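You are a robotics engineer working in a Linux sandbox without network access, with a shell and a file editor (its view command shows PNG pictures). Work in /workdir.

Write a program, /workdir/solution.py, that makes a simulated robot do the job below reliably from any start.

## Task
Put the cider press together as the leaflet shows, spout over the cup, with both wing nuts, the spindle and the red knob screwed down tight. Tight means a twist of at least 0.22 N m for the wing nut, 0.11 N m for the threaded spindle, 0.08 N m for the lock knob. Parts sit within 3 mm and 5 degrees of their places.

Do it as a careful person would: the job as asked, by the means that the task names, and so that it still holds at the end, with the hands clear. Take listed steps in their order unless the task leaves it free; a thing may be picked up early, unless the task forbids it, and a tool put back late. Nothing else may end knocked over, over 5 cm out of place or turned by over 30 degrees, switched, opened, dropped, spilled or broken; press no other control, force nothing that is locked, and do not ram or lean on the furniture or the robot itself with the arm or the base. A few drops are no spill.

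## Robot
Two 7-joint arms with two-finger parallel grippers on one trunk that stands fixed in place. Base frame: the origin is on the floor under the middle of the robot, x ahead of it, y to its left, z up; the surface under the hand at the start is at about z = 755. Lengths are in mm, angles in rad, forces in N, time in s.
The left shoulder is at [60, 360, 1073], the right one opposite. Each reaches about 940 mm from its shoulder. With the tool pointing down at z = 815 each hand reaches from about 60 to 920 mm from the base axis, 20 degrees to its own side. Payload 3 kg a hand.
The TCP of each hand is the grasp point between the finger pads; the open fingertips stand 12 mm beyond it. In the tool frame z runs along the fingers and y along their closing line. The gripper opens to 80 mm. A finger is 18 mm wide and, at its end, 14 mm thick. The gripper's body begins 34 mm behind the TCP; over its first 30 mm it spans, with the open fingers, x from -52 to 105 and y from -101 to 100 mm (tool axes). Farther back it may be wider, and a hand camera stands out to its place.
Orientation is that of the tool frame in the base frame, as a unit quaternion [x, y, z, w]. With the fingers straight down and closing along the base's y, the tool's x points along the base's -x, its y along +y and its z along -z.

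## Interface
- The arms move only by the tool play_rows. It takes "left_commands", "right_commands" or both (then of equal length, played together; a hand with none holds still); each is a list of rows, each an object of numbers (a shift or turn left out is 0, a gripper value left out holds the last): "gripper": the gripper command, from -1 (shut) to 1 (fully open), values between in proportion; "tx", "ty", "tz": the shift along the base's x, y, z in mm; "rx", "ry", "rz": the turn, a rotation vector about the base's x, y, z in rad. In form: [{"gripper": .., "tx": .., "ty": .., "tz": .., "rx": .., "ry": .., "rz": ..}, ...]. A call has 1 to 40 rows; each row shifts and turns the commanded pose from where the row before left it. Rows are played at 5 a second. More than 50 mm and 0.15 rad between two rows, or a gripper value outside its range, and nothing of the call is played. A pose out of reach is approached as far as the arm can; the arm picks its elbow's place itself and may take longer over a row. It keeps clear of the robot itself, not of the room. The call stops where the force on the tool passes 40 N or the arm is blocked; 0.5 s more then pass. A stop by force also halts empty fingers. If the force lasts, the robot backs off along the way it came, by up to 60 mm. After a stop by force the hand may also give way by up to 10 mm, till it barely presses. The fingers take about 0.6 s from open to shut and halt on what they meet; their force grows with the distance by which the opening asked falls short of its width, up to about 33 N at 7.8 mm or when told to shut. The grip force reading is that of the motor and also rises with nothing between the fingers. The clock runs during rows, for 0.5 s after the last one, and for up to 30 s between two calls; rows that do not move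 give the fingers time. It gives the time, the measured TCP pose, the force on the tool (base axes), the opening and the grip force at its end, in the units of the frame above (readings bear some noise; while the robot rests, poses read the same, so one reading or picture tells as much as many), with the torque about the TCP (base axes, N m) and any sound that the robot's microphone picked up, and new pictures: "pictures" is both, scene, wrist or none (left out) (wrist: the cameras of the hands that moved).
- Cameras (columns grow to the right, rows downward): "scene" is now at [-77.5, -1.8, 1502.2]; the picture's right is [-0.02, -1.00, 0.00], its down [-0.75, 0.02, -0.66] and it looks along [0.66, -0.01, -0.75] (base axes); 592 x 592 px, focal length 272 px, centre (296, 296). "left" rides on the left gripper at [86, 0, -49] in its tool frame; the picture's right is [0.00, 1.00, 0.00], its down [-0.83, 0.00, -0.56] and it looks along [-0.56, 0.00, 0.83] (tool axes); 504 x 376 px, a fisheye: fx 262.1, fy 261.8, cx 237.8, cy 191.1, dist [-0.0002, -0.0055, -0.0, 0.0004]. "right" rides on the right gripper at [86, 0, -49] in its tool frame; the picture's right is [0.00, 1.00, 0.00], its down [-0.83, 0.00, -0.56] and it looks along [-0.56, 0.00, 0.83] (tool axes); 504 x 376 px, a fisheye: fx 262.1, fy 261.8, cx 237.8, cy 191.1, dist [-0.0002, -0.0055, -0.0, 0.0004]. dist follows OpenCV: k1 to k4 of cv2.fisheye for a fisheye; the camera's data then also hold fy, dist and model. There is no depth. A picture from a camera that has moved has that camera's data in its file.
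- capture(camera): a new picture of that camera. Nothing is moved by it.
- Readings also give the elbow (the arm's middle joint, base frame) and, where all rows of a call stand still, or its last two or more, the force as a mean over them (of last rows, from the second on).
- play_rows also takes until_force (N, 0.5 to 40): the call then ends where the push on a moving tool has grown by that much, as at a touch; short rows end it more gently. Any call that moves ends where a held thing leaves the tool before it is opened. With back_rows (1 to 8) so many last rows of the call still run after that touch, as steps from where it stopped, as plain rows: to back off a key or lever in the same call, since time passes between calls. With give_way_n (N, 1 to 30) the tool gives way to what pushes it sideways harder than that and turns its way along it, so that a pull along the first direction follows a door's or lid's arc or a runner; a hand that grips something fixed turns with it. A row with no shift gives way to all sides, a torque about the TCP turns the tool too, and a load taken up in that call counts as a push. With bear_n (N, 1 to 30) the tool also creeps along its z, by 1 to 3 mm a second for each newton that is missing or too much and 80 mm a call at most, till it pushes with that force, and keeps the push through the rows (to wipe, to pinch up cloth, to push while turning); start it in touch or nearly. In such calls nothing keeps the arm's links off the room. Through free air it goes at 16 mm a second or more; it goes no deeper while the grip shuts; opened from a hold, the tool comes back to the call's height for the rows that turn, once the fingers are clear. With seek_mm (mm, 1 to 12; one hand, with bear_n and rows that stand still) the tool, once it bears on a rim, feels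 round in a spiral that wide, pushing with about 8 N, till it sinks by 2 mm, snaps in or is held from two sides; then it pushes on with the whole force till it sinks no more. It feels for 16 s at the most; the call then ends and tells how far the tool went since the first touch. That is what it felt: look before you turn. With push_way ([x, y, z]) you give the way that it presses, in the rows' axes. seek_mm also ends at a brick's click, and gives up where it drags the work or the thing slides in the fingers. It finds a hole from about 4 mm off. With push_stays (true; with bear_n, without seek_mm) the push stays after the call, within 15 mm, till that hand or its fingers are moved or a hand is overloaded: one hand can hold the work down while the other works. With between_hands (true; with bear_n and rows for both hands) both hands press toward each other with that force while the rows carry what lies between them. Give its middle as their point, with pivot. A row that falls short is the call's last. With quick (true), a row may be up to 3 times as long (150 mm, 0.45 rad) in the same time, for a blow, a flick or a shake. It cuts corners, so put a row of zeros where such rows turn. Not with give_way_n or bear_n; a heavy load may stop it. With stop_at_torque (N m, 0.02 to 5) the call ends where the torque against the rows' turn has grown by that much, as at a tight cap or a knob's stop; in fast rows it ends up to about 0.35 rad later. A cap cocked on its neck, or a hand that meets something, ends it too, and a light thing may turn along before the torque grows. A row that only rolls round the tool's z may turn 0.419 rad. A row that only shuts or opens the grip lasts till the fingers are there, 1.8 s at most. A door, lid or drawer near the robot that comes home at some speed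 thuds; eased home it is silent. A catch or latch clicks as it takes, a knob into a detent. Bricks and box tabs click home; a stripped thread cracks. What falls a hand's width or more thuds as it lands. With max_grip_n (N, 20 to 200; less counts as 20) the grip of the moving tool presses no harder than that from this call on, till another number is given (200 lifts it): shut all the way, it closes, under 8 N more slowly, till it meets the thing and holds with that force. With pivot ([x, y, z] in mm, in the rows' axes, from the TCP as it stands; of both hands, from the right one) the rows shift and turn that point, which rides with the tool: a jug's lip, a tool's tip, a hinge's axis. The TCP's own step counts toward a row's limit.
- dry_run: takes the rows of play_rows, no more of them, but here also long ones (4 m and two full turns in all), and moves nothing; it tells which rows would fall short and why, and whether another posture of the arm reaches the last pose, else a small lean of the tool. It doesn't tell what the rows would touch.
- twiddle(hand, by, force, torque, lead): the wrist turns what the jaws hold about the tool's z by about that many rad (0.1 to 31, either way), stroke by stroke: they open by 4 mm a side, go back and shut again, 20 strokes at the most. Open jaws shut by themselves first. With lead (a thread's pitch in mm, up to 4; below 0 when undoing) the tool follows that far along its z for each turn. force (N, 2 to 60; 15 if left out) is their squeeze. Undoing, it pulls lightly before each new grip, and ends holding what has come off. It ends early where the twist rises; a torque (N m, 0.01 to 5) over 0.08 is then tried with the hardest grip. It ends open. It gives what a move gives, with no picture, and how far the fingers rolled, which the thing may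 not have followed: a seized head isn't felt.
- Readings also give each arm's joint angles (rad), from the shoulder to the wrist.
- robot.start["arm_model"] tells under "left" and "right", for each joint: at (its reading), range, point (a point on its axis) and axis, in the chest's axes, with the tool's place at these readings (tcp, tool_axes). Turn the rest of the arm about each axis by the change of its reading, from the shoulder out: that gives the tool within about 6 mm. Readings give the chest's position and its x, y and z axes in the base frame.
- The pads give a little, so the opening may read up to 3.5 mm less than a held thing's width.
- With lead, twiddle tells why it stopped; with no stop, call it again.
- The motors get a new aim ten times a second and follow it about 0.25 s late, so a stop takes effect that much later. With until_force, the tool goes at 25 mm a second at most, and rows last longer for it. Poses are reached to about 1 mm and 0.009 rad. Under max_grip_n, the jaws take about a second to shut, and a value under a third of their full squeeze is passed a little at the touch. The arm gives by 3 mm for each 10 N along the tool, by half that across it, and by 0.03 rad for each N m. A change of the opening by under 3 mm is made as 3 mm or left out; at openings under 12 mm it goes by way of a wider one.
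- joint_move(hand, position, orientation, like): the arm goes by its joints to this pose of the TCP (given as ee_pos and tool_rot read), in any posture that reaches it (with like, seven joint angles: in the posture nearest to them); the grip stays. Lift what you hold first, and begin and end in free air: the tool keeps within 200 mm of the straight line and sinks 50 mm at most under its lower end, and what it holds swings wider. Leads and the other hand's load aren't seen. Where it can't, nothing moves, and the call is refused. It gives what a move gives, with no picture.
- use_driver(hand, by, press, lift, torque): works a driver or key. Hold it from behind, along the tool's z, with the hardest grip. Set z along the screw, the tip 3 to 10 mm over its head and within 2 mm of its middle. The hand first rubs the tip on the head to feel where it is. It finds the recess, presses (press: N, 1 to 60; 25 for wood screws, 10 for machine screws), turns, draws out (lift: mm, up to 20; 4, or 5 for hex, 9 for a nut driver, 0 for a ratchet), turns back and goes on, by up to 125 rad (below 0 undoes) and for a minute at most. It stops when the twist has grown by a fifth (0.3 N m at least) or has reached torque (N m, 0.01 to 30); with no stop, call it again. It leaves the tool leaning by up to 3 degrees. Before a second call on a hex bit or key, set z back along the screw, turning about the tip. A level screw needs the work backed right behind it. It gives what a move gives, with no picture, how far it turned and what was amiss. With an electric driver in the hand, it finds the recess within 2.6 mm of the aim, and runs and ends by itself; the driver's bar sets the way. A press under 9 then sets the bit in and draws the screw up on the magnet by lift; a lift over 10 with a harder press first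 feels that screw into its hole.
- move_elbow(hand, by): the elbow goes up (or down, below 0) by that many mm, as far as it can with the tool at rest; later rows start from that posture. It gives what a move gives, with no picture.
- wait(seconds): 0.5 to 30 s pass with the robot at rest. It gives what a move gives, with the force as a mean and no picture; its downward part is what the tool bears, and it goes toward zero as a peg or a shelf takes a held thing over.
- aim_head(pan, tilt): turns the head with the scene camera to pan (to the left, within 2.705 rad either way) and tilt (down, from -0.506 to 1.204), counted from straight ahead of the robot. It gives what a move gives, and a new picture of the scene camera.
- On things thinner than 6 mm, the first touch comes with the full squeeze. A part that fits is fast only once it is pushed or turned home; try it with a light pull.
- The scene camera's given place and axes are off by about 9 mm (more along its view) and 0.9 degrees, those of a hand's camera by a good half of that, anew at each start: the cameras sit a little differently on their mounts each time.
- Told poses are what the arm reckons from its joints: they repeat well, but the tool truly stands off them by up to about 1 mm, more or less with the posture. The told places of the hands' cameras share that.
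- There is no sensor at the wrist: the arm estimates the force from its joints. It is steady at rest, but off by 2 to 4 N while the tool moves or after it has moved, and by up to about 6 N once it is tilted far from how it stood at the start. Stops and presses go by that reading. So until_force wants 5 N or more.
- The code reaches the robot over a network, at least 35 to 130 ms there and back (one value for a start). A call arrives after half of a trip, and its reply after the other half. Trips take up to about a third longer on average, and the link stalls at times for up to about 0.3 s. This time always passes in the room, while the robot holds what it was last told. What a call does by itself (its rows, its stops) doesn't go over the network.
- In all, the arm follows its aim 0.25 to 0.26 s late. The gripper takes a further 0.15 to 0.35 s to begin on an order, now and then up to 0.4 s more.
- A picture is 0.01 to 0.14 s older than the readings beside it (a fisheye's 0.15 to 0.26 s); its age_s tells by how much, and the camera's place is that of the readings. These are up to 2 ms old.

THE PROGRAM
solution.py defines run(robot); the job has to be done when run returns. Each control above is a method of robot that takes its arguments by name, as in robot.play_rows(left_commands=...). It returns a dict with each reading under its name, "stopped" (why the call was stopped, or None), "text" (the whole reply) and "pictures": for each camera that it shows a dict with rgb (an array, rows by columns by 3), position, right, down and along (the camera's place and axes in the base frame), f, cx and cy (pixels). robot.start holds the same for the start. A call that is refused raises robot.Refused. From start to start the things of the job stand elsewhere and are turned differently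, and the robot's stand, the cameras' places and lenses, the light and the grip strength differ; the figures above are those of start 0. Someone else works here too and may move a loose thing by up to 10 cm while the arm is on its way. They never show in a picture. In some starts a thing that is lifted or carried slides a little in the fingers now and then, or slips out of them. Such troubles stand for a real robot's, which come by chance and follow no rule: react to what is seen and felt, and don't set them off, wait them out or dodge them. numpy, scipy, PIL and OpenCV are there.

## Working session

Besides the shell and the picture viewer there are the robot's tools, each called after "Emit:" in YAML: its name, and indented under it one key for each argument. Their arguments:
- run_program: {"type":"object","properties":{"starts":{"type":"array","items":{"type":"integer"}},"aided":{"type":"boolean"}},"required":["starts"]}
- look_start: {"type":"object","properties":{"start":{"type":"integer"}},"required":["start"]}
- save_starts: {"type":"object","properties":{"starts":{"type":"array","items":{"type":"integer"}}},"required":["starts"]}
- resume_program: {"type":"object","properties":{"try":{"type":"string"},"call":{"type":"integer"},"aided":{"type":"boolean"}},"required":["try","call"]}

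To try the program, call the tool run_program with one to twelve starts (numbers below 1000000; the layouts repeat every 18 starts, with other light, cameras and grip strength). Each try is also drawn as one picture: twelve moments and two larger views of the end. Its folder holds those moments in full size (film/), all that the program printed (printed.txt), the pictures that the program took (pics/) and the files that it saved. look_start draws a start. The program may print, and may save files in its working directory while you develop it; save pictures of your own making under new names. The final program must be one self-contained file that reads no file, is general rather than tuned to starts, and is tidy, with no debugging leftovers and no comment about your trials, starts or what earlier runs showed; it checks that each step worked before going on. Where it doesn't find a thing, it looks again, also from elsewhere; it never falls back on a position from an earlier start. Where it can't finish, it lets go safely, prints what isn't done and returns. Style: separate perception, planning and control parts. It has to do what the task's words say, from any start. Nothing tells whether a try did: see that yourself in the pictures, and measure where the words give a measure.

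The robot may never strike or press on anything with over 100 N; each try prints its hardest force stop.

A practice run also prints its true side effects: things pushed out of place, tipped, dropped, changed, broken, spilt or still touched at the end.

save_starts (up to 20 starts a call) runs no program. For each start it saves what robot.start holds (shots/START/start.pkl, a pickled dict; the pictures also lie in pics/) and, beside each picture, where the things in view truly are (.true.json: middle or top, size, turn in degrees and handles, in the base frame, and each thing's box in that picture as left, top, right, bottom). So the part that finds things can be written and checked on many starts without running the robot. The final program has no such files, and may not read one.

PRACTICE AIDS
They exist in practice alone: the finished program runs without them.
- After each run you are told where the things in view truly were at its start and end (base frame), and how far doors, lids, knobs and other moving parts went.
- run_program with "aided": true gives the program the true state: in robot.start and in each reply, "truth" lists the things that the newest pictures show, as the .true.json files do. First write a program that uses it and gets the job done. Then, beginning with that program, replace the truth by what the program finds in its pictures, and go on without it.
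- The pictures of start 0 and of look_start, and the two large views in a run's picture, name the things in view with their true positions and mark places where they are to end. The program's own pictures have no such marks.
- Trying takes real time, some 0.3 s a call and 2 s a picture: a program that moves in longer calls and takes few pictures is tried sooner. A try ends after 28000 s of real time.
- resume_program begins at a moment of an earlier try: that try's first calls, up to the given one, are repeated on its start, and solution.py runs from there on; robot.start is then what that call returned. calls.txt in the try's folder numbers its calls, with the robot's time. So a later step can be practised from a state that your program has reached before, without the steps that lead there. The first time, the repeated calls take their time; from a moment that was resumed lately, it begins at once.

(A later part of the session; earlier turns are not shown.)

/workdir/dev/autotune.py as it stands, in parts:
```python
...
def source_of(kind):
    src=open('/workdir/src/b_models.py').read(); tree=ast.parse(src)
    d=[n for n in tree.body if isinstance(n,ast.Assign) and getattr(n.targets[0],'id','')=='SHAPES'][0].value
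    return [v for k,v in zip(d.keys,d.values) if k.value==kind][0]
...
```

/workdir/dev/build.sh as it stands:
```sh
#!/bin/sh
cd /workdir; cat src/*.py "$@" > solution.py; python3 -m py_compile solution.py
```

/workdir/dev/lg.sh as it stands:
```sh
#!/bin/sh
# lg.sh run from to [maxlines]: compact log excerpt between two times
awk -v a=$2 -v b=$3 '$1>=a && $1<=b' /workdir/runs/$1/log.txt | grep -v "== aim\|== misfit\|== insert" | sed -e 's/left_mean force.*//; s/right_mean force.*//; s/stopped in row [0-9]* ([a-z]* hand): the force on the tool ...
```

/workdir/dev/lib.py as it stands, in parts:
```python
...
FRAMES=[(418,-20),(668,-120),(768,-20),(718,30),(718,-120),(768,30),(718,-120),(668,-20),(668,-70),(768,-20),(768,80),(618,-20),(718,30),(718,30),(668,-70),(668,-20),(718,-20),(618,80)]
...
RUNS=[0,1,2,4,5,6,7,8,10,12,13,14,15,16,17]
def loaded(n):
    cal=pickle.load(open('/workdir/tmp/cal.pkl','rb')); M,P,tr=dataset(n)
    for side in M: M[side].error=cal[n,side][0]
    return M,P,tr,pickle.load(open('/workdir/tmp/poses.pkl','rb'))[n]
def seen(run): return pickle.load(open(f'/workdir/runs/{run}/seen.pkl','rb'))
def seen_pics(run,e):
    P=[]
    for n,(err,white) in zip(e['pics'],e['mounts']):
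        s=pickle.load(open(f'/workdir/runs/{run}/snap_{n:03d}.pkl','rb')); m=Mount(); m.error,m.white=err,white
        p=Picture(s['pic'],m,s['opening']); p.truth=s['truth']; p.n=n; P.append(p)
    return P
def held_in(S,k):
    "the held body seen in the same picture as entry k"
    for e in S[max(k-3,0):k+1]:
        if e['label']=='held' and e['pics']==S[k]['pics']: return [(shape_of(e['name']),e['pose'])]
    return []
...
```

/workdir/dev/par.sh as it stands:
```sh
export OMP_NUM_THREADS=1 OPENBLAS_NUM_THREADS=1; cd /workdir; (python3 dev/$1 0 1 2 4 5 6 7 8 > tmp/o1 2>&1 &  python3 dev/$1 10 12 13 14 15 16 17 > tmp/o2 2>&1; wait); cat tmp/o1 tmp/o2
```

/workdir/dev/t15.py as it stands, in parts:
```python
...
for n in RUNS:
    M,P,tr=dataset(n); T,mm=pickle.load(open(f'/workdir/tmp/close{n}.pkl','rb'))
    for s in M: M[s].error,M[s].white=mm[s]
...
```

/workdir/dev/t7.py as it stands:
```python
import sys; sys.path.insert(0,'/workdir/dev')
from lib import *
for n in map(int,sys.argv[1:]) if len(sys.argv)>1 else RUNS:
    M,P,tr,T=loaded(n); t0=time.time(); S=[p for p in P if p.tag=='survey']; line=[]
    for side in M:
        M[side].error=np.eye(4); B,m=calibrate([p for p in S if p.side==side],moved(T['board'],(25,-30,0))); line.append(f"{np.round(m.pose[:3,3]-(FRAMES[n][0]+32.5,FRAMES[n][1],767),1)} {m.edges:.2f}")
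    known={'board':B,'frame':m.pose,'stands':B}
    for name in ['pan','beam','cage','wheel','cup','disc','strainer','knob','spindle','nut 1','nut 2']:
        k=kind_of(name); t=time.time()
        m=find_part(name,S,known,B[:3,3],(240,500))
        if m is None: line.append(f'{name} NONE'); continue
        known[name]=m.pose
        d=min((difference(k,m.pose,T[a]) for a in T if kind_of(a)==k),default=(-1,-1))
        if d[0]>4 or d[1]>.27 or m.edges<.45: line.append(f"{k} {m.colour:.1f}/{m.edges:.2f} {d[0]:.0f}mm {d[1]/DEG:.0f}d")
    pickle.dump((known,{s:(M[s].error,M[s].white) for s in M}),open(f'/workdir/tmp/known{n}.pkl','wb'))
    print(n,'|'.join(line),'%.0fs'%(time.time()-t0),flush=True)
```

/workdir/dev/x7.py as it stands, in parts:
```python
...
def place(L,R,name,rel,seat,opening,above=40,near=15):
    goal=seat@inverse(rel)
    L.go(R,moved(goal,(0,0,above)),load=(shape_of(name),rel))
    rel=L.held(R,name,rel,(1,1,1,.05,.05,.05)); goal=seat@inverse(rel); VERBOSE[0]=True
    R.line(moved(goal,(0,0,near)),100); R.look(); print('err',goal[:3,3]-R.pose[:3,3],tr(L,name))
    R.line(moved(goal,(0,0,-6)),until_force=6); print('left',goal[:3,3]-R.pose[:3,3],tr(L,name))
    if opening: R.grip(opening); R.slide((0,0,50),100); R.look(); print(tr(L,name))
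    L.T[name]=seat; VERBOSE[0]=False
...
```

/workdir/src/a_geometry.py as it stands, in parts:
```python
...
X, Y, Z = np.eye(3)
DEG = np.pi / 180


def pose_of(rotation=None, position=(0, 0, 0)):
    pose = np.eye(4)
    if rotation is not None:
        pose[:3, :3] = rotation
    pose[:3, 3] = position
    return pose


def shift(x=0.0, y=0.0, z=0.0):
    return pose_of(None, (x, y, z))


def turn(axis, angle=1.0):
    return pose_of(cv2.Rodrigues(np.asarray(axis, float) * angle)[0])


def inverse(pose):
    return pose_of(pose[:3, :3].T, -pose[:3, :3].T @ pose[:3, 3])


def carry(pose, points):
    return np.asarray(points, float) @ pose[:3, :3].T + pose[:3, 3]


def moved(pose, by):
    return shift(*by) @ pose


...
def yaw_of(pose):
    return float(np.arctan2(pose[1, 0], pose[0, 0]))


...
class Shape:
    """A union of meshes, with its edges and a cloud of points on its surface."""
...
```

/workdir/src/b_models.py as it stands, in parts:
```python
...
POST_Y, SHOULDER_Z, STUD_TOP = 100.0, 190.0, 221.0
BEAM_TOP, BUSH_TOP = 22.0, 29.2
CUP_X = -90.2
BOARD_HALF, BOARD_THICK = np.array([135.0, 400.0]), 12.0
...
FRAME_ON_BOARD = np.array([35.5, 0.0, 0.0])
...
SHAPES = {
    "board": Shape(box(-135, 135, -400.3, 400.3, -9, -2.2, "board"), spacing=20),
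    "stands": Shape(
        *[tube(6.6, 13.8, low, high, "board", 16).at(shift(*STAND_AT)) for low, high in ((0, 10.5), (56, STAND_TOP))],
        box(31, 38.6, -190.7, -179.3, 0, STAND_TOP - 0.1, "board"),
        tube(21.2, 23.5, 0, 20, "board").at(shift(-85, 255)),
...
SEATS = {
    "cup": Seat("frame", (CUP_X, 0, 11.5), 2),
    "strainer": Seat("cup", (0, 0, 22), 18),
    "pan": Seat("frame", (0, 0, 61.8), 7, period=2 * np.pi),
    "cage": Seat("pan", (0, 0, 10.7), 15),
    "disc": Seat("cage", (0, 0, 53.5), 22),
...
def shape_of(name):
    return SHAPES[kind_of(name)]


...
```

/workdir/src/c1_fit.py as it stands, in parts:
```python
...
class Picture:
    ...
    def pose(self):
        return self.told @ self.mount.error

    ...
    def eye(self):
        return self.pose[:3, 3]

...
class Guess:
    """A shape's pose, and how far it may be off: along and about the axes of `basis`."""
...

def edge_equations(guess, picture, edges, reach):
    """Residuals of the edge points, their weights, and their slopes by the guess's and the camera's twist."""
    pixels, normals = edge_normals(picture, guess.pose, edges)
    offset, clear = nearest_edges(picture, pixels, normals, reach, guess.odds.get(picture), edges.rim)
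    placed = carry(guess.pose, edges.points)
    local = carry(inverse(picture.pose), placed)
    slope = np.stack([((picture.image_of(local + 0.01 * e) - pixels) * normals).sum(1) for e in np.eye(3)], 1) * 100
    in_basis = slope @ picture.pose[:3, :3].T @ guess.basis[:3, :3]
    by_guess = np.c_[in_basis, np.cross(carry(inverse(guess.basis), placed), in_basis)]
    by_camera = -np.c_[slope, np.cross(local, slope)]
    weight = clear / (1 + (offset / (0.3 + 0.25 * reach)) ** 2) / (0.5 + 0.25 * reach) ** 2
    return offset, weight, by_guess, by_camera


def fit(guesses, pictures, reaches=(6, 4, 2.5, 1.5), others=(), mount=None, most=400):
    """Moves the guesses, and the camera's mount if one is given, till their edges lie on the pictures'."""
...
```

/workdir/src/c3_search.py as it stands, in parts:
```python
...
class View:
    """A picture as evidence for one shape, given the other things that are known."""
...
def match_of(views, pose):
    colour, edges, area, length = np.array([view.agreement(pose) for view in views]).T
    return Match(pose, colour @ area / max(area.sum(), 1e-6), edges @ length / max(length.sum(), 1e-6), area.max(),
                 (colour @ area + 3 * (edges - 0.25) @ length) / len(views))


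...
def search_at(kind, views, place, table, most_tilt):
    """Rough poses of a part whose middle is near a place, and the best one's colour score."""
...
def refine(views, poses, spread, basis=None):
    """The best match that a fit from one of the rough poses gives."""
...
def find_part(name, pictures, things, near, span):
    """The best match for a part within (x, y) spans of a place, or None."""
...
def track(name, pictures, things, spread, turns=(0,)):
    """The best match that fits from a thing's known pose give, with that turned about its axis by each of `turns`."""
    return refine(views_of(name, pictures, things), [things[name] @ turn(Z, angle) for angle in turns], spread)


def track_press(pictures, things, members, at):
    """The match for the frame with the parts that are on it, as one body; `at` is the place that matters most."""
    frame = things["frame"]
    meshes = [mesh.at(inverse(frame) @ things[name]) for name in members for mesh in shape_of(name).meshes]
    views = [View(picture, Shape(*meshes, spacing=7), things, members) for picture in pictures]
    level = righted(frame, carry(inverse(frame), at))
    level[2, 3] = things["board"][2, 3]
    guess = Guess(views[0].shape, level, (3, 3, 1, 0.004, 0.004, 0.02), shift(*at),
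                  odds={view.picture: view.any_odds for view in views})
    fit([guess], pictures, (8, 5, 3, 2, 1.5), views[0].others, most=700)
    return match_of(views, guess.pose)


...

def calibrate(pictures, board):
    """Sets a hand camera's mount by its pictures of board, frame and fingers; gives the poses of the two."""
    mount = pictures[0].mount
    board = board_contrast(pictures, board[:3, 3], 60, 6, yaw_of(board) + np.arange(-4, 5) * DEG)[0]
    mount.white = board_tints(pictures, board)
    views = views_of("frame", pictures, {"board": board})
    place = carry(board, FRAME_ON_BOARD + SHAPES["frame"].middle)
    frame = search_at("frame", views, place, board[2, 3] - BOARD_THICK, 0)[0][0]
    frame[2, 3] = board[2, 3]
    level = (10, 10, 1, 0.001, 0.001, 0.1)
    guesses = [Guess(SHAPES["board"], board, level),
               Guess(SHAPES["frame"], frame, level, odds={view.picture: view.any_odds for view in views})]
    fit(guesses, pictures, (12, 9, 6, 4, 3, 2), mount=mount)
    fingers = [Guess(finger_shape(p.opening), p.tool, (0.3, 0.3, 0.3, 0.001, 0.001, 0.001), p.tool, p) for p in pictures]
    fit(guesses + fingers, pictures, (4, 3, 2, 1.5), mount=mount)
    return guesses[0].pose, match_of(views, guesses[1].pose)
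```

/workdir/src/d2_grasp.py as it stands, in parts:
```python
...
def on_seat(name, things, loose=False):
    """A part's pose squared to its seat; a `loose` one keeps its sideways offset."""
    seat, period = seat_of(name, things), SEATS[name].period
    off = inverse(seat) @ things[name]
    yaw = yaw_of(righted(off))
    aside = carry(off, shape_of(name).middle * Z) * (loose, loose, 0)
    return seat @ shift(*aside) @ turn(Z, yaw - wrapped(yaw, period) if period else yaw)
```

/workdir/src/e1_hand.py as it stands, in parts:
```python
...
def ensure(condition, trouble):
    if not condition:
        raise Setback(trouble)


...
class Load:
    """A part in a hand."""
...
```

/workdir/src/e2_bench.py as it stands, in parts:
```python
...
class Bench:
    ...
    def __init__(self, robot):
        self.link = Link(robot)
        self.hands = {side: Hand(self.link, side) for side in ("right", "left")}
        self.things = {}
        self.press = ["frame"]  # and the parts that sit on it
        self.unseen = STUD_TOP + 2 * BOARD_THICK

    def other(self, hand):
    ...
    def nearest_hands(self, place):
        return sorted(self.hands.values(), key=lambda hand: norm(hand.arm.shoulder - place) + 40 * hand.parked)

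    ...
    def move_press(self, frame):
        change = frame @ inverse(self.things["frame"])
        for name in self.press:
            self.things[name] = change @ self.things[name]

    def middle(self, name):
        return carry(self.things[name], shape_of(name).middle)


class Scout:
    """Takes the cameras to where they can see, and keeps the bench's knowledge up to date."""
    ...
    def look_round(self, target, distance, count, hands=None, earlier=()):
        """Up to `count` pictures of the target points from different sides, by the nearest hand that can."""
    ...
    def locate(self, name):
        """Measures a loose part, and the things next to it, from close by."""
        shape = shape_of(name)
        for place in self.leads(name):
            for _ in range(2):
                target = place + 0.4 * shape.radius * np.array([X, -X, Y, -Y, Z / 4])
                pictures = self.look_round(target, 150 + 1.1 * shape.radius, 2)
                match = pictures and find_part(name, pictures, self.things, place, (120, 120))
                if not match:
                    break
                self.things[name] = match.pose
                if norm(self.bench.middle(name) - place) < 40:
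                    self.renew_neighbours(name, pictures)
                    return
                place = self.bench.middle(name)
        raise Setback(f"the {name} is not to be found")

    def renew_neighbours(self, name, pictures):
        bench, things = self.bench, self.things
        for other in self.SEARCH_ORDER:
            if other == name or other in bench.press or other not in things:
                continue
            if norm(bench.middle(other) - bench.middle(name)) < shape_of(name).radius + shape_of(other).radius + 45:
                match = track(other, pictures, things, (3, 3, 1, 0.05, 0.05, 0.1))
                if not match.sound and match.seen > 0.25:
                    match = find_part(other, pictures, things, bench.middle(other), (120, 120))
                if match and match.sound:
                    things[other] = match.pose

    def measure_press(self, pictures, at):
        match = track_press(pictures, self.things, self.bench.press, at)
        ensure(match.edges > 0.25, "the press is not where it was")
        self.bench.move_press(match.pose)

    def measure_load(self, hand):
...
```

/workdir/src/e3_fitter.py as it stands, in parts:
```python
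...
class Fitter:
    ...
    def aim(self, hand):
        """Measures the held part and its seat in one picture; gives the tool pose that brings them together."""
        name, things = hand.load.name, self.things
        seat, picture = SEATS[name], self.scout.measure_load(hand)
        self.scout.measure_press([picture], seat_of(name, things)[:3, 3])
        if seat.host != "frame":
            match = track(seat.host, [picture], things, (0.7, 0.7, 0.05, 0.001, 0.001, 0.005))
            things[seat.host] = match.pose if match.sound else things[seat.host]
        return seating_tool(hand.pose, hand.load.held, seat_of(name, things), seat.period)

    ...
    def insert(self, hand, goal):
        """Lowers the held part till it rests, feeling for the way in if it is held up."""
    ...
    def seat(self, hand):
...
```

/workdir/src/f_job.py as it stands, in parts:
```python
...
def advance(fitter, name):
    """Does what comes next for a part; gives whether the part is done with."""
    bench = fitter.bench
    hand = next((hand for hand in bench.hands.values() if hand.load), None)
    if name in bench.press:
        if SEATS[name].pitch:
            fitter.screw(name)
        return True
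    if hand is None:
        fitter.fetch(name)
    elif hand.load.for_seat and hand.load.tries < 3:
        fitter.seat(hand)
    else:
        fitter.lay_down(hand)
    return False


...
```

```bash
cd /workdir && sh dev/lg.sh 024_start5 301 400 45 140 | grep -v "join\|held disc"; sh dev/lg.sh 024_start5 680 690 45 140 | grep "press"; sh dev/lg.sh 024_start15 524 538 45 140 | grep "press"
```

```text
 301.8 == seat disc (call 221)
 307.4 [77] press frame p[58] [727.4 46.3 878.8] y-2.2 t0.3 c1.4 e0.44 s0.3 err[-3.6 0.3 1.8] tilt0
 307.4 [78] track cage p[58] [763. 45.5 876.8] y12.6 t0.3 c1.0 e0.49 s0.2 err[0. 0.5 -0.2] tilt0
 307.4 aim [0.2 -0.2 -48.8] [0.3 -0.1 -0.] held [0.2 0. 31.8] [-1.1 0.4 -100.]
 308.9 #227 play l [0.2 -0.2 -14.8] -> [762.8 45.4 956.2] F[-1.7 0.3 1.4] Tz0.0 o24.8
 310.0 [80] press frame p[59] [727.3 46.4 879.4] y-2.2 t0.2 c1.3 e0.44 s0.3 err[-3.7 0.4 2.4] tilt0
 310.0 [81] track cage p[59] [762.9 45.8 877.3] y12.6 t0.2 c1.0 e0.47 s0.2 err[-0.1 0.8 0.3] tilt0
 310.0 aim [0.1 -0.2 -32.8] [-0.3 -0.5 -0.] held [0.3 -0. 31.9] [-1.9 0.9 -100.]
 312.7 #230 play l [0. 0. -37.8] until_force -> [763.1 45.2 925.9] F[-0.2 0.2 1.1] Tz0.02 o24.8 TOUCH
 329.9 #231 play l bear_n seek_mm -> [761. 49.8 926.2] F[-3.7 -8.8 9.3] Tz0.14 o25.0 
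 330.9 #232 play l [0. 0. -8.1] until_force -> [761.5 48.3 925.7] F[0.4 -2.1 1.] Tz0.01 o25.0 TOUCH
 348.1 #233 play l bear_n seek_mm -> [762.6 49.4 925.] F[-2. -3.7 6.6] Tz0.06 o25.0 
 349.9 #234 play l -> [762.4 48.9 924.8] F[-2. -0.2 1.3] Tz0.07 o41.0 
 351.1 #235 play l [-1.2 0.7 55.] -> [761.2 53.4 976.] F[-0.9 -0.2 0.6] Tz-0.07 o41.0
 352.1 [82] press frame p[60] [727. 47.3 878.9] y-2.4 t0.1 c1.3 e0.47 s0.3 err[-4. 1.3 1.9] tilt0
 352.1 [83] track disc p[60] [763.1 48.1 911.3] y-54.2 t0.2 c1.0 e0.77 s0.8 err[0.1 0.1 0.3] tilt0
 352.1 misfit 3.0 mm 0.1 deg
 362.3 [84] press frame p[60, 61, 62] [727.2 47.1 878.9] y-2.1 t0.2 c1.3 e0.47 s0.4 err[-3.8 1.1 1.9] tilt0
 362.3 [85] track disc p[60, 61, 62] [762.9 48.4 911.7] y-52.3 t0.2 c1.0 e0.74 s1.1 err[-0.1 0.4 0.7] tilt0
 362.3 misfit 3.4 mm 0.5 deg
 362.3 SETBACK the disc is not in its place
 362.3 == recover (call 243)
 363.7 #244 play l -> [744.6 35.7 1017.] F[-0.4 0.9 1.8] Tz-0.03 o41.0 
 363.7 == fetch disc (call 244)
 369.7 [86] find disc p[63, 64] NONE
 377.7 [87] find disc p[65, 66] NONE
 385.9 [88] find disc p[67, 68] NONE
 392.9 [89] find disc p[69, 70] NONE
 684.6 [131] press frame p[105] [727. 43.7 873.8] y-4.1 t0.6 c1.1 e0.33 s0.2 err[-4. -2.3 -3.2] tilt0
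 687.1 [134] press frame p[106] [726.6 40.1 873.5] y-7.0 t0.2 c0.4 e0.14 s0.2 err[-4.4 -5.9 -3.5] tilt0
 687.1 SETBACK the press is not where it was
 528.8 [115] press frame p[71] [664.3 -19.1 875.7] y-0.4 t0.6 c1.8 e0.51 s0.3 err[-3.7 0.9 -1.3] tilt0
 531.4 [118] press frame p[72] [663.8 -19.6 871.] y-0.8 t0.5 c1.5 e0.52 s0.2 err[-4.2 0.4 -6.] tilt0
 533.8 [121] press frame p[73] [668.5 -15. 862.5] y-0.0 t0.5 c1.1 e0.21 s0.2 err[0.5 5. -14.5] tilt0
 533.8 SETBACK the press is not where it was
 537.6 [123] press frame p[74] [667.8 -13. 860.4] y-0.5 t0.3 c1.1 e0.20 s0.2 err[-0.2 7. -16.6] tilt0
 537.6 SETBACK the press is not where it was
```

```bash
cd /workdir && python3 - <<'E'
p='src/c1_fit.py'; s=open(p).read()
s=s.replace("""    weight = clear / (1 + (offset / (0.3 + 0.25 * reach)) ** 2) / (0.5 + 0.25 * reach) ** 2
    return offset, weight, by_guess, by_camera""","""    weight = clear / (1 + (offset / (0.3 + 0.25 * reach)) ** 2) / (0.5 + 0.25 * reach) ** 2
    return offset, weight * min(1, INDEPENDENT_POINTS / len(offset)), by_guess, by_camera""")
s=s.replace('''def edge_equations(''','''INDEPENDENT_POINTS = 40  # neighbouring edge points share their errors, so a sight counts for no more than these


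def edge_equations(''')
open(p,'w').write(s)
E
cat > dev/t16.py <<'E'
import sys; sys.path.insert(0,'/workdir/dev')
from lib import *
INDEPENDENT_POINTS=float(sys.argv[1]); SP=eval(sys.argv[2])
def track_press(pictures, things, members, at):
    frame = things["frame"]
    meshes = [mesh.at(inverse(frame) @ things[name]) for name in members for mesh in shape_of(name).meshes]
    views = [View(picture, Shape(*meshes, spacing=7), things, members) for picture in pictures]
    guess = Guess(views[0].shape, frame, SP, shift(*at), odds={view.picture: view.any_odds for view in views})
    fit([guess], pictures, (8, 5, 3, 2, 1.5), views[0].others, most=700)
    return match_of(views, guess.pose)
TN={'cup':'juice cup','beam':'cross beam','frame':'press frame'}
rng=np.random.default_rng(0); res={}
for run in ('024_start11','024_start15','024_start5'):
    S=seen(run); tr={}
    for k,e in enumerate(S):
        if e['label']!='press': continue
        P=seen_pics(run,e); H=held_in(S,k); P[0].blockers+=H
        for t in P[0].truth or []: tr[t['name']]=t
        t=tr['press frame']; T=dict(e['things']); yaw=(t['turn']+90)*DEG if 'turn' in t else 0
        if k<8: print(t) if run=='024_start11' and k<8 and not res else 0
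        F=shift(*t['centre'][:2],767)@turn(Z,-2.2*DEG*(run=='024_start5'))@shift(32.6,0,0); old=T['frame']; T['frame']=F
        for n in e['members'][1:]:
            T[n]=F@inverse(old)@T[n]; T[n]=on_seat(n,T); c=[x for nm,x in tr.items() if TN.get(n,n) in nm][0]['centre']
            if n!='pan': T[n][:2,3]=c[:2]
        at=carry(F@inverse(old),e['args'][0]); d=shift(*rng.normal(size=3)*(1.5,1.5,.3))@F@turn(Z,rng.normal()*.005)@inverse(F)
        for n in e['members']: T[n]=d@T[n]
        m=track_press(P,T,e['members'],at); err=carry(m.pose@inverse(F),at)-at
        res.setdefault((len(e['members']),bool(H)),[]).append([*err,(yaw_of(m.pose)-yaw_of(F))/DEG,m.edges])
for key,v in sorted(res.items()):
    v=np.array(v); print(key,len(v),'mean',v.mean(0).round(1),'max',abs(v).max(0).round(1)[:4],'e',v[:,4].min().round(2))
E
export OMP_NUM_THREADS=1; (python3 dev/t16.py 40 "(2.5,2.5,.6,.002,.002,.01)" > tmp/o1 & python3 dev/t16.py 1000 "(2.5,2.5,.6,.002,.002,.01)" > tmp/o2; wait); cat tmp/o1 tmp/o2
```

```text
(1, False) 4 mean [ 0.6  0.3 -0.  -0.   0.6] max [1.1 0.9 0.3 0.2] e 0.56
(1, True) 10 mean [ 0.7  0.5  0.2 -0.1  0.5] max [1.3 1.2 0.4 0.4] e 0.5
(2, False) 4 mean [-0.2  0.2  0.2 -0.1  0.6] max [0.8 0.6 0.6 0.1] e 0.5
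(2, True) 7 mean [-0.2  0.4  0.2 -0.1  0.6] max [0.6 0.6 0.4 0.2] e 0.5
(3, False) 3 mean [-0.3  0.6  0.4 -0.2  0.5] max [1.4 1.  0.5 0.2] e 0.44
(3, True) 10 mean [-0.   0.6  0.4 -0.   0.5] max [1.3 1.1 0.9 0.1] e 0.47
(4, False) 3 mean [-0.4  0.7  0.1 -0.1  0.5] max [1.  1.2 0.4 0.1] e 0.43
(4, True) 8 mean [-0.4  0.8 -0.1  0.2  0.5] max [1.2 1.4 0.5 0.4] e 0.44
(5, False) 4 mean [-0.5  0.6  0.2  0.   0.5] max [1.1 0.7 0.5 0.1] e 0.43
(5, True) 36 mean [-0.1  0.5  0.   0.   0.5] max [1.2 1.  0.8 0.4] e 0.38
(6, False) 1 mean [ 0.8 -1.5 -0.1  0.1  0.6] max [0.8 1.5 0.1 0.1] e 0.57
(6, True) 2 mean [ 0.  -1.8 -0.3 -0.3  0.6] max [0.1 1.9 0.5 0.4] e 0.59
(7, True) 12 mean [ 0.1 -0.4 -0.2 -0.2  0.6] max [0.4 1.5 0.6 0.3] e 0.55
(1, False) 4 mean [ 0.6  0.3 -0.  -0.   0.6] max [1.1 0.9 0.3 0.2] e 0.56
(1, True) 10 mean [ 0.7  0.5  0.2 -0.1  0.5] max [1.3 1.2 0.4 0.4] e 0.5
(2, False) 4 mean [-0.2  0.2  0.2 -0.1  0.6] max [0.8 0.6 0.6 0.1] e 0.5
(2, True) 7 mean [-0.2  0.4  0.2 -0.1  0.6] max [0.6 0.6 0.4 0.2] e 0.5
(3, False) 3 mean [-0.3  0.6  0.4 -0.2  0.5] max [1.4 1.  0.5 0.2] e 0.44
(3, True) 10 mean [-0.   0.6  0.4 -0.   0.5] max [1.3 1.1 0.9 0.1] e 0.47
(4, False) 3 mean [-0.4  0.7  0.1 -0.1  0.5] max [1.  1.2 0.4 0.1] e 0.43
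(4, True) 8 mean [-0.4  0.8 -0.1  0.2  0.5] max [1.2 1.4 0.5 0.4] e 0.44
(5, False) 4 mean [-0.5  0.6  0.2  0.   0.5] max [1.1 0.7 0.5 0.1] e 0.43
(5, True) 36 mean [-0.1  0.5  0.   0.   0.5] max [1.2 1.  0.8 0.4] e 0.38
(6, False) 1 mean [ 0.8 -1.5 -0.1  0.1  0.6] max [0.8 1.5 0.1 0.1] e 0.57
(6, True) 2 mean [ 0.  -1.8 -0.3 -0.3  0.6] max [0.1 1.9 0.5 0.4] e 0.59
(7, True) 12 mean [ 0.1 -0.4 -0.2 -0.2  0.6] max [0.4 1.5 0.6 0.3] e 0.55
```

```bash
cd /workdir && time sh dev/par.sh t7.py | cut -c1-220; sh dev/par.sh t11.py | cut -c1-200
```

```text
0 [ 0.8 -1.5 -0.8] 0.63|[ 0.4  1.1 -1. ] 0.55|strainer 1.8/0.86 4mm 0d|spindle 1.7/0.40 -1mm -57d 22s
1 [ 0.2 -2.5 -0.8] 0.61|[-2.   0.1 -0.9] 0.50|strainer 1.7/0.80 4mm 0d|spindle 1.6/0.41 2mm 5d 22s
2 [-0.5 -1.5 -1.6] 0.64|[ 0.3 -1.1 -1.8] 0.52 22s
4 [ 0.6 -0.3 -0.7] 0.63|[ 0.7 -1.1 -0.7] 0.60 21s
5 [-0.7 -0.4 -0.9] 0.55|[ 1.1 -0.2 -0.9] 0.60|spindle 1.5/0.43 1mm 162d 20s
6 [-1.3  0.4 -2.1] 0.63|[ 1.2  1.5 -1.5] 0.46|cup 1.6/0.59 4mm 1d|spindle 1.6/0.42 2mm 0d|nut 0.9/0.46 94mm 170d 18s
7 [-0.  -0.5 -1. ] 0.62|[ 0.1  0.9 -0.8] 0.53 20s
8 [-1.4 -1.6 -2.3] 0.60|[-0.1  2.6 -1.7] 0.52 21s
10 [ 0.  -0.2 -1. ] 0.61|[-0.6 -0.4 -1.4] 0.60|strainer 1.7/0.81 5mm 1d 22s
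12 [-0.  -0.2 -1.5] 0.62|[-0.1 -0.4 -1.4] 0.51 22s
13 [ 0.1  0.2 -0.9] 0.51|[-0.3 -1.1 -0.4] 0.53|spindle 1.5/0.32 3mm 5d 20s
14 [-0.5 -0.5 -1.5] 0.60|[-0.5  1.4 -0.9] 0.49|spindle 1.6/0.31 2mm 0d 21s
15 [ 0.  -0.6 -1.6] 0.58|[-0.3 -1.3 -1.2] 0.53|spindle 1.5/0.38 2mm 7d 20s
16 [ 0.1 -0.1 -1.5] 0.63|[ 1.2 -0.3 -1. ] 0.55 19s
17 [-0.7  0.6 -1.6] 0.57|[ 0.7 -0.7 -1. ] 0.49 18s
0  6s
1 spindle(2) 1.6/0.43 [-0.5  0.7  0.7] 83-0 7s
2  7s
4 spindle(2) 1.4/0.49 [ 2.1 -1.   0.2] 83+0 7s
5 spindle(2) 1.3/0.36 [-0.5 -0.4  0. ] 94+0 6s
6  5s
7 spindle(2) 1.3/0.35 [0.7 0.7 0.2] 83+0 6s
8 strainer(2) 1.6/0.56 [-2.1  0.4 -1.3] 39-4|spindle(2) 1.7/0.42 [-0.1  3.6  0.2] 83+0|nut 2(2) 1.9/0.57 [-0.5  2.1 -0.5] 90+0 7s
10  6s
12 spindle(2) 1.5/0.37 [-0.4  0.   0.4] 83-0 7s
13 spindle(2) 1.6/0.37 [-1.8 -0.5  1.1] 83-0 7s
14 spindle(2) 1.6/0.40 [0.1 0.3 0.5] 93-0 7s
15 spindle(2) 1.5/0.40 [-1.3 -2.  -0.7] 89+1 6s
16  6s
17 spindle(2) 1.6/0.45 [1.  0.9 0.7] 83+0 6s
real	2m47.815s
user	5m8.831s
sys	0m1.136s
```

```bash
cd /workdir && python3 - <<'E'
import json,glob
zs=set()
for f in glob.glob('shots/*/pics/*scene*.true.json')+glob.glob('shots/*/*scene*.true.json'):
    d=json.load(open(f)); d=d if isinstance(d,list) else d.get('things',d)
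    for t in d:
        if 'frame' in t['name']: zs.add((t.get('centre') or t.get('middle'))[2])
print(zs)
E
cat > dev/t17.py <<'E'
import sys; sys.path.insert(0,'/workdir/dev')
import lib
from lib import *
import inspect
src=open('/workdir/src/c3_search.py').read(); src=src[src.index('def calibrate'):]
for N,zs in eval(sys.argv[1]):
    lib.INDEPENDENT_POINTS=N; exec(src.replace('(10, 10, 1,',f'(10, 10, {zs},'),lib.__dict__); E=[];C=[]
    for n in RUNS:
        M,P,tr,T=loaded(n); S=[p for p in P if p.tag=='survey']
        for side in M:
            M[side].error=np.eye(4); b=moved(T['board'],(25,-30,0)); b[2,3]=767; B,m=lib.calibrate([p for p in S if p.side==side],b); E.append([*(m.pose[:3,3]-(FRAMES[n][0]+32.6,FRAMES[n][1],767)),B[2,3]-767])
        known=pickle.load(open(f'/workdir/tmp/close{n}.pkl','rb'))[0]
        for p in P:
            if p.tag!='survey' and ('disc' in p.tag or 'knob' in p.tag):
                k='disc' if 'disc' in p.tag else 'knob'; t=[t for t in tr if t['name']==p.tag][0]; m=track(k,[p],known,(3,3,.5,.01,.01,.04)); C.append(carry(m.pose,SHAPES[k].middle)-t['centre'])
    E=np.array(E);C=np.array(C); print(N,zs,'mean',E.mean(0),'sd',E.std(0),'max',abs(E).max(0),'close',C.mean(0),C.std(0),abs(C).max(0),flush=True)
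E
export OMP_NUM_THREADS=1; (python3 dev/t17.py "[(40,1),(40,.2)]" > tmp/o1 2>&1 & python3 dev/t17.py "[(1000,1),(100,.1)]" > tmp/o2 2>&1; wait); cat tmp/o1 tmp/o2
```

```text
{877.0}
40 1 mean [-0.25 -0.23 -0.25  0.22] sd [0.72 0.97 0.28 0.33] max [2.17 2.36 0.94 0.81] close [ 0.04 -0.06 -0.05] [0.72 0.77 0.58] [1.97 2.12 1.44]
40 0.2 mean [-0.3  -0.22 -0.02  0.04] sd [0.73 0.97 0.02 0.04] max [2.19 2.32 0.07 0.11] close [ 0.04 -0.07 -0.05] [0.72 0.76 0.58] [1.94 2.08 1.42]
1000 1 mean [-0.12 -0.25 -0.37  0.27] sd [0.73 0.99 0.47 0.48] max [2.07 2.41 1.43 1.24] close [ 0.04 -0.02  0.07] [0.72 0.79 0.56] [2.   2.2  1.33]
100 0.1 mean [-0.27 -0.22 -0.01  0.02] sd [0.72 0.97 0.02 0.02] max [2.11 2.28 0.04 0.07] close [ 0.04 -0.07  0.02] [0.71 0.77 0.57] [1.91 2.17 1.34]
```

```bash
cd /workdir && sed -n 26,36p dev/exp.py && python3 - <<'E'
p='src/c3_search.py'; s=open(p).read()
s=s.replace("(3, 3, 1, 0.004, 0.004, 0.02), shift(*at)","(2.5, 2.5, 0.6, 0.002, 0.002, 0.012), shift(*at)")
s=s.replace('''def calibrate(pictures, board):''','''def search_frame(views, board, near):
    """The rough pose of the frame, which stands on the board near a place."""
    places = [(near[0] + x, near[1] + y, board[2, 3] + SHAPES["frame"].middle[2])
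              for x in (-80, 0, 80) for y in (-80, 0, 80)]
    found = [search_at("frame", views, place, board[2, 3] - BOARD_THICK, 0) for place in places]
    frame = max(found, key=lambda poses_and_score: poses_and_score[1])[0][0]
    return moved(frame, (board[2, 3] - frame[2, 3]) * Z)


def calibrate(pictures, board):''')
s=s.replace('''    place = carry(board, FRAME_ON_BOARD + SHAPES["frame"].middle)
    frame = search_at("frame", views, place, board[2, 3] - BOARD_THICK, 0)[0][0]
    frame[2, 3] = board[2, 3]
    level = (10, 10, 1, 0.001, 0.001, 0.1)''','''    frame = search_frame(views, board, board[:3, 3])
    level = (10, 10, 0.5, 0.001, 0.001, 0.1)''')
open(p,'w').write(s)

p='src/e2_bench.py'; s=open(p).read()
s=s.replace('''        self.unseen = STUD_TOP + 2 * BOARD_THICK
''','''        self.press_lost = False
        self.unseen = PRESS_HEIGHT  # over the table; up to it there may be things that have not been found
''')
s=s.replace('''                match = pictures and find_part(name, pictures, self.things, place, (120, 120))
                if not match:
                    break
''','''                match = pictures and self.sight(name, pictures, place)
                if not match:
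                    break
''')
s=s.replace('''    def renew_neighbours(''','''    def sight(self, name, pictures, place):
        """The match for a part near a place or, failing that, in the very pose in which it was last known."""
        match = find_part(name, pictures, self.things, place, (120, 120))
        if match is None and name in self.things:
            match = track(name, pictures, self.things, (4, 4, 4, 0.2, 0.2, 0.3))
        return match if match and match.sound else None

    def renew_neighbours(''')
s=s.replace('''        ensure(match.edges > 0.25, "the press is not where it was")
        self.bench.move_press(match.pose)
''','''        self.bench.press_lost = match.edges < 0.27
        ensure(not self.bench.press_lost, "the press is not where it was")
        self.bench.move_press(match.pose)

    def find_press(self):
        """Searches for the press from high above, with a hand that is free."""
        bench, things = self.bench, self.things
        place, bench.unseen = things["frame"][:3, 3], PRESS_HEIGHT
        hands = [hand for hand in bench.nearest_hands(place) if not hand.load]
        pictures = self.look_round(place[None] + 60 * Z, 380, 3, hands)
        bench.unseen = 0.0
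        ensure(pictures, "the press cannot be looked at")
        views = [View(picture, SHAPES["frame"], things, bench.press) for picture in pictures]
        match = refine(views, [search_frame(views, things["board"], place)], (10, 10, 0.5, 0.001, 0.001, 0.1))
        if match.edges > 0.2:
            bench.move_press(match.pose)
        self.measure_press(pictures, things["frame"][:3, 3])
''')
open(p,'w').write(s)

p='src/b_models.py'; s=open(p).read()
s=s.replace("BEAM_TOP, BUSH_TOP = 22.0, 29.2","BEAM_TOP, BUSH_TOP = 22.0, 29.2\nPRESS_HEIGHT = 245.0")
open(p,'w').write(s)

p='src/e3_fitter.py'; s=open(p).read()
s=s.replace('''        if seat.host != "frame":
            match = track(seat.host, [picture], things, (0.7, 0.7, 0.05, 0.001, 0.001, 0.005))
            things[seat.host] = match.pose if match.sound else things[seat.host]
''','''        match = track(seat.host, [picture], things, (0.7, 0.7, 0.05, 0.001, 0.001, 0.004))
        if match.edges > 0.3:
            things[seat.host] = match.pose
''')
open(p,'w').write(s)

p='src/f_job.py'; s=open(p).read()
s=s.replace('''    if name in bench.press:
''','''    if bench.press_lost:
        fitter.scout.find_press()
    if name in bench.press:
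''')
open(p,'w').write(s)
E
cat > dev/resume.py <<'E'

# ---------------- dev resume
import glob,re
class _Shim:
    def __init__(s,robot,start): s.r=robot; s.start=start
    def __getattr__(s,k): return getattr(s.r,k)
def _resume(robot):
    t=robot.start['time_s']; best=None
    for f in glob.glob('/workdir/runs/*/state_*.pkl'):
        d=f.rsplit('/',1)[0]; n=int(f[-8:-4])
        if not any(d.endswith(r) for r in RESUME): continue
        l=[l.split() for l in open(d+'/calls.txt') if l.split()[0]==str(n)]
        if l and (best is None or abs(float(l[0][1])-t)<best[0]): best=(abs(float(l[0][1])-t),f,d)
    print('state',best[1][-32:],'%.1f'%best[0]); st=pickle.load(open(best[1],'rb'))
    start=dict(pickle.load(open('/workdir/shots/%d/start.pkl'%(int(best[2].split('start')[1])%18),'rb')))
    start.update({k:v for k,v in robot.wait(seconds=.5).items() if k!='pictures'})
    start['pictures']={s:robot.capture(camera=s)['pictures'][s] for s in('left','right')}
    return _Shim(robot,start),st
def _survey(self):
    b=self.bench; b.things.update(_ST['things']); b.press=_ST['press']; b.unseen=0.
    for s,(e,w,o,l) in _ST['hands'].items():
        h=b.hands[s]; h.mount.error,h.mount.white=e,w; h.load=l and Load(**l)
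    for n in b.press[1:]:
        if not SEATS[n].pitch: b.things[n]=on_seat(n,b.things,True)
Scout.survey=_survey
_adv=advance
def advance(fitter,name):
    p=fitter.bench.press
    if name in p[:-1] or (name in p and name in globals().get('DONE',())): return True
    return _adv(fitter,name)
_run2=run
def run(robot):
    global _ST
    robot,_ST=_resume(robot); _run2(robot)
E
echo "RESUME=['024_start11']" > tmp/r.py; sh dev/build.sh dev/log.py dev/resume.py tmp/r.py; ls shots | tr '\n' ' '
```

```text
class Lab:
    "start 11 with known poses"
    def __init__(s,robot,mounts=True):
        if 'arm_model' not in robot.start or not robot.start.get('pictures',{}).get('left'):
            now=dict(robot.start); s0=pickle.load(open('/workdir/shots/11/start.pkl','rb'))
            class P:
                start=s0; Refused=robot.Refused
                def __getattr__(s,k): return getattr(robot,k)
            s.link=Link(P()); s.H={h:Hand(s.link,h) for h in('left','right')}; s.link.call('wait',seconds=.5)
            for h in s.H.values(): h.pictured=None
        else: s.link=Link(robot); s.H={h:Hand(s.link,h) for h in('left','right')}
0 1 10 1000 11 12 13 14 15 16 17 18 19 2 20 21 22 23 24 25 26 27 28 29 3 30 31 32 33 34 35 4 5 50001 6 7 8 9 
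```

Emit:
resume_program:
  try: "024_start11"
  call: 255
  aided: true

```text
start 11: the program ran to its end; ended at 570 s after 128 calls; force stops 0; side effects: none; picture: runs/025_start11/film.png
truly, at the start (base frame, mm): enamel juice cup middle [530.0, 145.0, 787.0], turned -90.0 degrees; cup strainer middle [456.0, 232.0, 768.0], turned 171.0 degrees; spouted pan middle [662.0, 190.0, 786.0], turned -90.0 degrees; slatted cage middle [699.0, 358.0, 804.0], turned 153.0 degrees; pressing disc middle [473.0, 368.0, 785.0], turned 31.0 degrees; cross beam middle [720.0, -290.0, 790.0], turned -90.0 degrees; hand wheel middle [620.0, -335.0, 785.0], turned -90.0 degrees; wing nut middle [453.0, -199.0, 763.0], turned -133.0 degrees; wing nut middle [438.0, -262.0, 763.0], turned 154.0 degrees; threaded spindle middle [580.0, -187.0, 778.0], turned 101.0 degrees; lock knob middle [484.0, -143.0, 782.0], turned -1.0 degrees; press frame middle [618.0, -20.0, 877.0], turned -90.0 degrees; cider making board middle [615.0, -20.0, 793.0], turned -90.0 degrees
truly, at the end (base frame, mm): enamel juice cup middle [562.0, -20.0, 799.0], turned -80.0 degrees; cup strainer middle [561.0, -20.0, 815.0], turned 135.0 degrees; spouted pan middle [636.0, -21.0, 842.0], turned -90.0 degrees; slatted cage middle [648.0, -21.0, 877.0], turned 59.0 degrees; pressing disc middle [647.0, -22.0, 911.0], turned -66.0 degrees; cross beam middle [650.0, -20.0, 972.0], turned -90.0 degrees; hand wheel middle [620.0, -335.0, 785.0], turned -90.0 degrees; wing nut middle [453.0, -199.0, 763.0], turned -133.0 degrees; wing nut middle [560.0, -75.0, 775.0], turned -106.0 degrees; threaded spindle middle [580.0, -187.0, 778.0], turned 101.0 degrees; lock knob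 middle [484.0, -143.0, 782.0], turned -1.0 degrees
state /runs/024_start11/state_0255.pkl 0.0
Setback: the press is not where it was.
Setback: the press is not where it was.
Setback: the press is not where it was.
Setback: the press is not where it was.
Setback: the press is not where it was.
Setback: the press is not where it was.
Setback: the press is not where it was.
Setback: the press is not where it was.
Not done: nut 1, nut 2, spindle, wheel, knob.
sim 570 real 314 cpu 26
```

```bash
cd /workdir && sh dev/lg.sh 025_start11 430 490 70 150 | grep -v "join\|held nut"
```

```text
 430.4 [3] track nut 1 p[3] [439. -263.2 763.7] y154.3 t90.1 c1.3 e0.49 s1.1 err[1. -1.2 0.7] tilt90
 432.6 #15 play r [2.8 4.7 -31.9] until_force -> [439.4 -259. 768.8] F[-1. -0.3 0.] Tz0.01 o51.1 TOUCH
 433.4 #16 play r [0. 0. 0.7] -> [439.5 -259.1 768.8] F[-1.4 0.1 0.] Tz0.02 o50.7
 435.0 #17 play r -> [439.7 -259.3 769.3] F[-0.3 -0.7 -0.7] Tz-0.04 o40.7 
 436.6 #18 play r [0. 0. 84.9] -> [439.2 -259.2 854.] F[-0.8 -0.8 -1.2] Tz-0.02 o40.7
 437.6 == seat nut 1 (call 20)
 443.9 [6] press frame p[5] [615.7 -23.3 877.5] y-0.5 t0.0 c0.9 e0.49 s0.1 err[-2.3 -3.3 0.5] tilt0
 443.9 [7] track frame p[5] [615.8 -23.1 876.6] y-0.4 t0.1 c0.0 e0.00 s0.0 err[-2.2 -3.1 -0.4] tilt0
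 443.9 aim [1.1 -0.6 -26.5] [2.5 0.4 -0.] held [-13.3 0.1 2.4] [97.8 -0.2 20.8]
 445.2 #25 play r [1.1 -0.6 -15.] R [2.5 0.4 -0.] -> [647.2 -126.5 1011.3] F[-1.5 -2.4 2.5] Tz-0.04 o40.7
 446.2 [9] press frame p[6] [616.7 -25. 876.5] y-0.4 t0.0 c1.1 e0.53 s0.1 err[-1.3 -5. -0.5] tilt0
 446.2 [10] track frame p[6] [616.2 -24.9 873.8] y-0.3 t0.2 c0.0 e0.00 s0.0 err[-1.8 -4.9 -3.2] tilt0
 446.2 aim [0.8 -0.7 -10.] [0.2 -0.2 -0.1] held [-13.2 0.1 2.4] [97.8 -0.1 20.8]
 447.4 #28 play r [0.8 -0.7 -2.5] -> [648.6 -127.5 1008.7] F[-2.9 -3.1 2.3] Tz-0.18 o40.7
 448.4 [12] press frame p[7] [617.8 -26. 873.] y-0.5 t0.0 c1.5 e0.33 s0.1 err[-0.2 -6. -4.] tilt0
 448.4 [13] track frame p[7] [616.4 -25.7 864.4] y-0.6 t0.7 c0.0 e0.00 s0.0 err[-1.6 -5.7 -12.6] tilt0
 448.4 aim [-1.3 3. -4.7] [-0.5 0.4 -0.3] held [-13.3 0.1 2.4] [97.8 0. 20.7]
 449.5 #31 play r [-1.3 3. 0.8] -> [647.1 -124.9 1009.8] F[-1.3 -3.2 1.3] Tz0.09 o40.7
 450.6 [15] press frame p[8] [622.3 -36.1 861.6] y-0.8 t0.0 c0.8 e0.30 s0.1 err[4.3 -16.1 -15.4] tilt0
 450.6 [16] track frame p[8] [621.9 -35. 828.7] y-1.3 t1.6 c0.0 e0.00 s0.0 err[3.9 -15. -48.3] tilt0
 450.6 aim [-2.3 1.1 3.4] [0. 0.5 -0.9] held [-13.2 0. 2.4] [97.8 0.2 20.8]
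 451.7 #34 play r [-2.3 1.1 7.4] R [0. 0.5 -0.9] -> [644.5 -123.7 1016.4] F[-0.6 -2.3 1.6] Tz0.1 o40.7
 452.6 #35 play r [0. 0. -8.2] until_force -> [644.4 -123.6 1009.1] F[-0.9 -1.7 1.] Tz0.03 o40.7
 453.5 #36 play r -> [644.9 -123.5 1009.] F[-1.1 -2.1 1.2] Tz0.01 o51.4 
 454.6 #37 play r [-2.1 -53.8 -11.3] -> [642.9 -177.1 997.3] F[-0.7 -0.9 1.] Tz0.08 o51.4
 455.7 [17] press frame p[9] [629. -53.6 783.8] y-1.5 t0.0 c0.2 e0.15 s0.2 err[11. -33.6 -93.2] tilt0
 455.7 SETBACK the press is not where it was
 455.7 == recover (call 39)
 456.6 #40 play r -> [642.9 -177.2 997.2] F[-0.6 -1.1 0.9] Tz0.08 o51.4 
 470.2 [18] press frame p[10, 11, 12] [634.9 -21.2 919.] y-1.7 t0.0 c-0.6 e0.10 s0.1 err[16.9 -1.2 42.] tilt0
 470.2 == recover (call 51)
 473.5 #52 play r -> [668.8 -26.3 1099.] F[-0.3 -0.2 -2.] Tz-0.01 o51.4 
 485.9 [19] press frame p[13, 14, 15] [632.5 -20. 919.1] y-1.8 t0.0 c-0.7 e0.12 s0.2 err[14.5 0. 42.1] tilt0
 485.9 == recover (call 63)
 489.2 #64 play r -> [523.5 -20.1 1092.8] F[-2.2 -1.3 1.2] Tz0.19 o51.4 
```

```bash
cd /workdir && python3 - <<'E'
import pickle,numpy as np
for n in (59,161,255,288):
    F=pickle.load(open(f'runs/024_start11/state_{n:04d}.pkl','rb'))['things']['frame'][:3,:3]; print(n,abs(F.T@F-np.eye(3)).max())
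p='src/a_geometry.py'; s=open(p).read()
s=s.replace('''def inverse(pose):
    return pose_of(pose[:3, :3].T, -pose[:3, :3].T @ pose[:3, 3])


''','').replace("DEG = np.pi / 180\n","DEG = np.pi / 180\ninverse = np.linalg.inv\n")
open(p,'w').write(s)
p='dev/resume.py'; s=open(p).read()
s=s.replace("b.things.update(_ST['things']);","b.things.update({k:pose_of(Rotation.from_matrix(v[:3,:3]).as_matrix(),v[:3,3]) for k,v in _ST['things'].items()});")
open(p,'w').write(s)
E
sh dev/build.sh dev/log.py dev/resume.py tmp/r.py
```

```text
59 8.737455203799982e-14
161 4.650407092743336e-08
255 0.008203235221585836
288 0.19878816890183892
```

Emit:
resume_program:
  try: "024_start11"
  call: 255
  aided: true

```text
start 11: the program ran to its end; ended at 806 s after 274 calls; force stops 0; side effects: none; picture: runs/026_start11/film.png
truly, at the start (base frame, mm): enamel juice cup middle [530.0, 145.0, 787.0], turned -90.0 degrees; cup strainer middle [456.0, 232.0, 768.0], turned 171.0 degrees; spouted pan middle [662.0, 190.0, 786.0], turned -90.0 degrees; slatted cage middle [699.0, 358.0, 804.0], turned 153.0 degrees; pressing disc middle [473.0, 368.0, 785.0], turned 31.0 degrees; cross beam middle [720.0, -290.0, 790.0], turned -90.0 degrees; hand wheel middle [620.0, -335.0, 785.0], turned -90.0 degrees; wing nut middle [453.0, -199.0, 763.0], turned -133.0 degrees; wing nut middle [438.0, -262.0, 763.0], turned 154.0 degrees; threaded spindle middle [580.0, -187.0, 778.0], turned 101.0 degrees; lock knob middle [484.0, -143.0, 782.0], turned -1.0 degrees; press frame middle [618.0, -20.0, 877.0], turned -90.0 degrees; cider making board middle [615.0, -20.0, 793.0], turned -90.0 degrees
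truly, at the end (base frame, mm): enamel juice cup middle [562.0, -21.0, 799.0], turned -82.0 degrees; cup strainer middle [561.0, -21.0, 815.0], turned 133.0 degrees; spouted pan middle [636.0, -23.0, 842.0], turned -92.0 degrees; slatted cage middle [648.0, -24.0, 877.0], turned 58.0 degrees; pressing disc middle [647.0, -24.0, 911.0], turned -68.0 degrees; cross beam middle [649.0, -23.0, 972.0], turned -92.0 degrees; hand wheel middle [620.0, -335.0, 785.0], turned -90.0 degrees; wing nut middle [453.0, -199.0, 763.0], turned -133.0 degrees; wing nut middle [647.0, -123.0, 989.0], turned 145.0 degrees; threaded spindle middle [580.0, -187.0, 778.0], turned 101.0 degrees; lock knob middle [484.0, -143.0, 782.0], turned -1.0 degrees
state /runs/024_start11/state_0255.pkl 0.0
Setback: the fingers met something on the way to the nut 1.
Setback: the fingers met something on the way to the nut 2.
Setback: the fingers met something on the way to the nut 2.
Setback: the fingers met something on the way to the nut 2.
Setback: the fingers met something on the way to the nut 2.
Setback: the fingers met something on the way to the nut 2.
Setback: the fingers met something on the way to the nut 2.
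Setback: the fingers met something on the way to the nut 2.
Setback: the fingers met something on the way to the nut 2.
Not done: nut 2, spindle, wheel, knob.
sim 806 real 857 cpu 42
```

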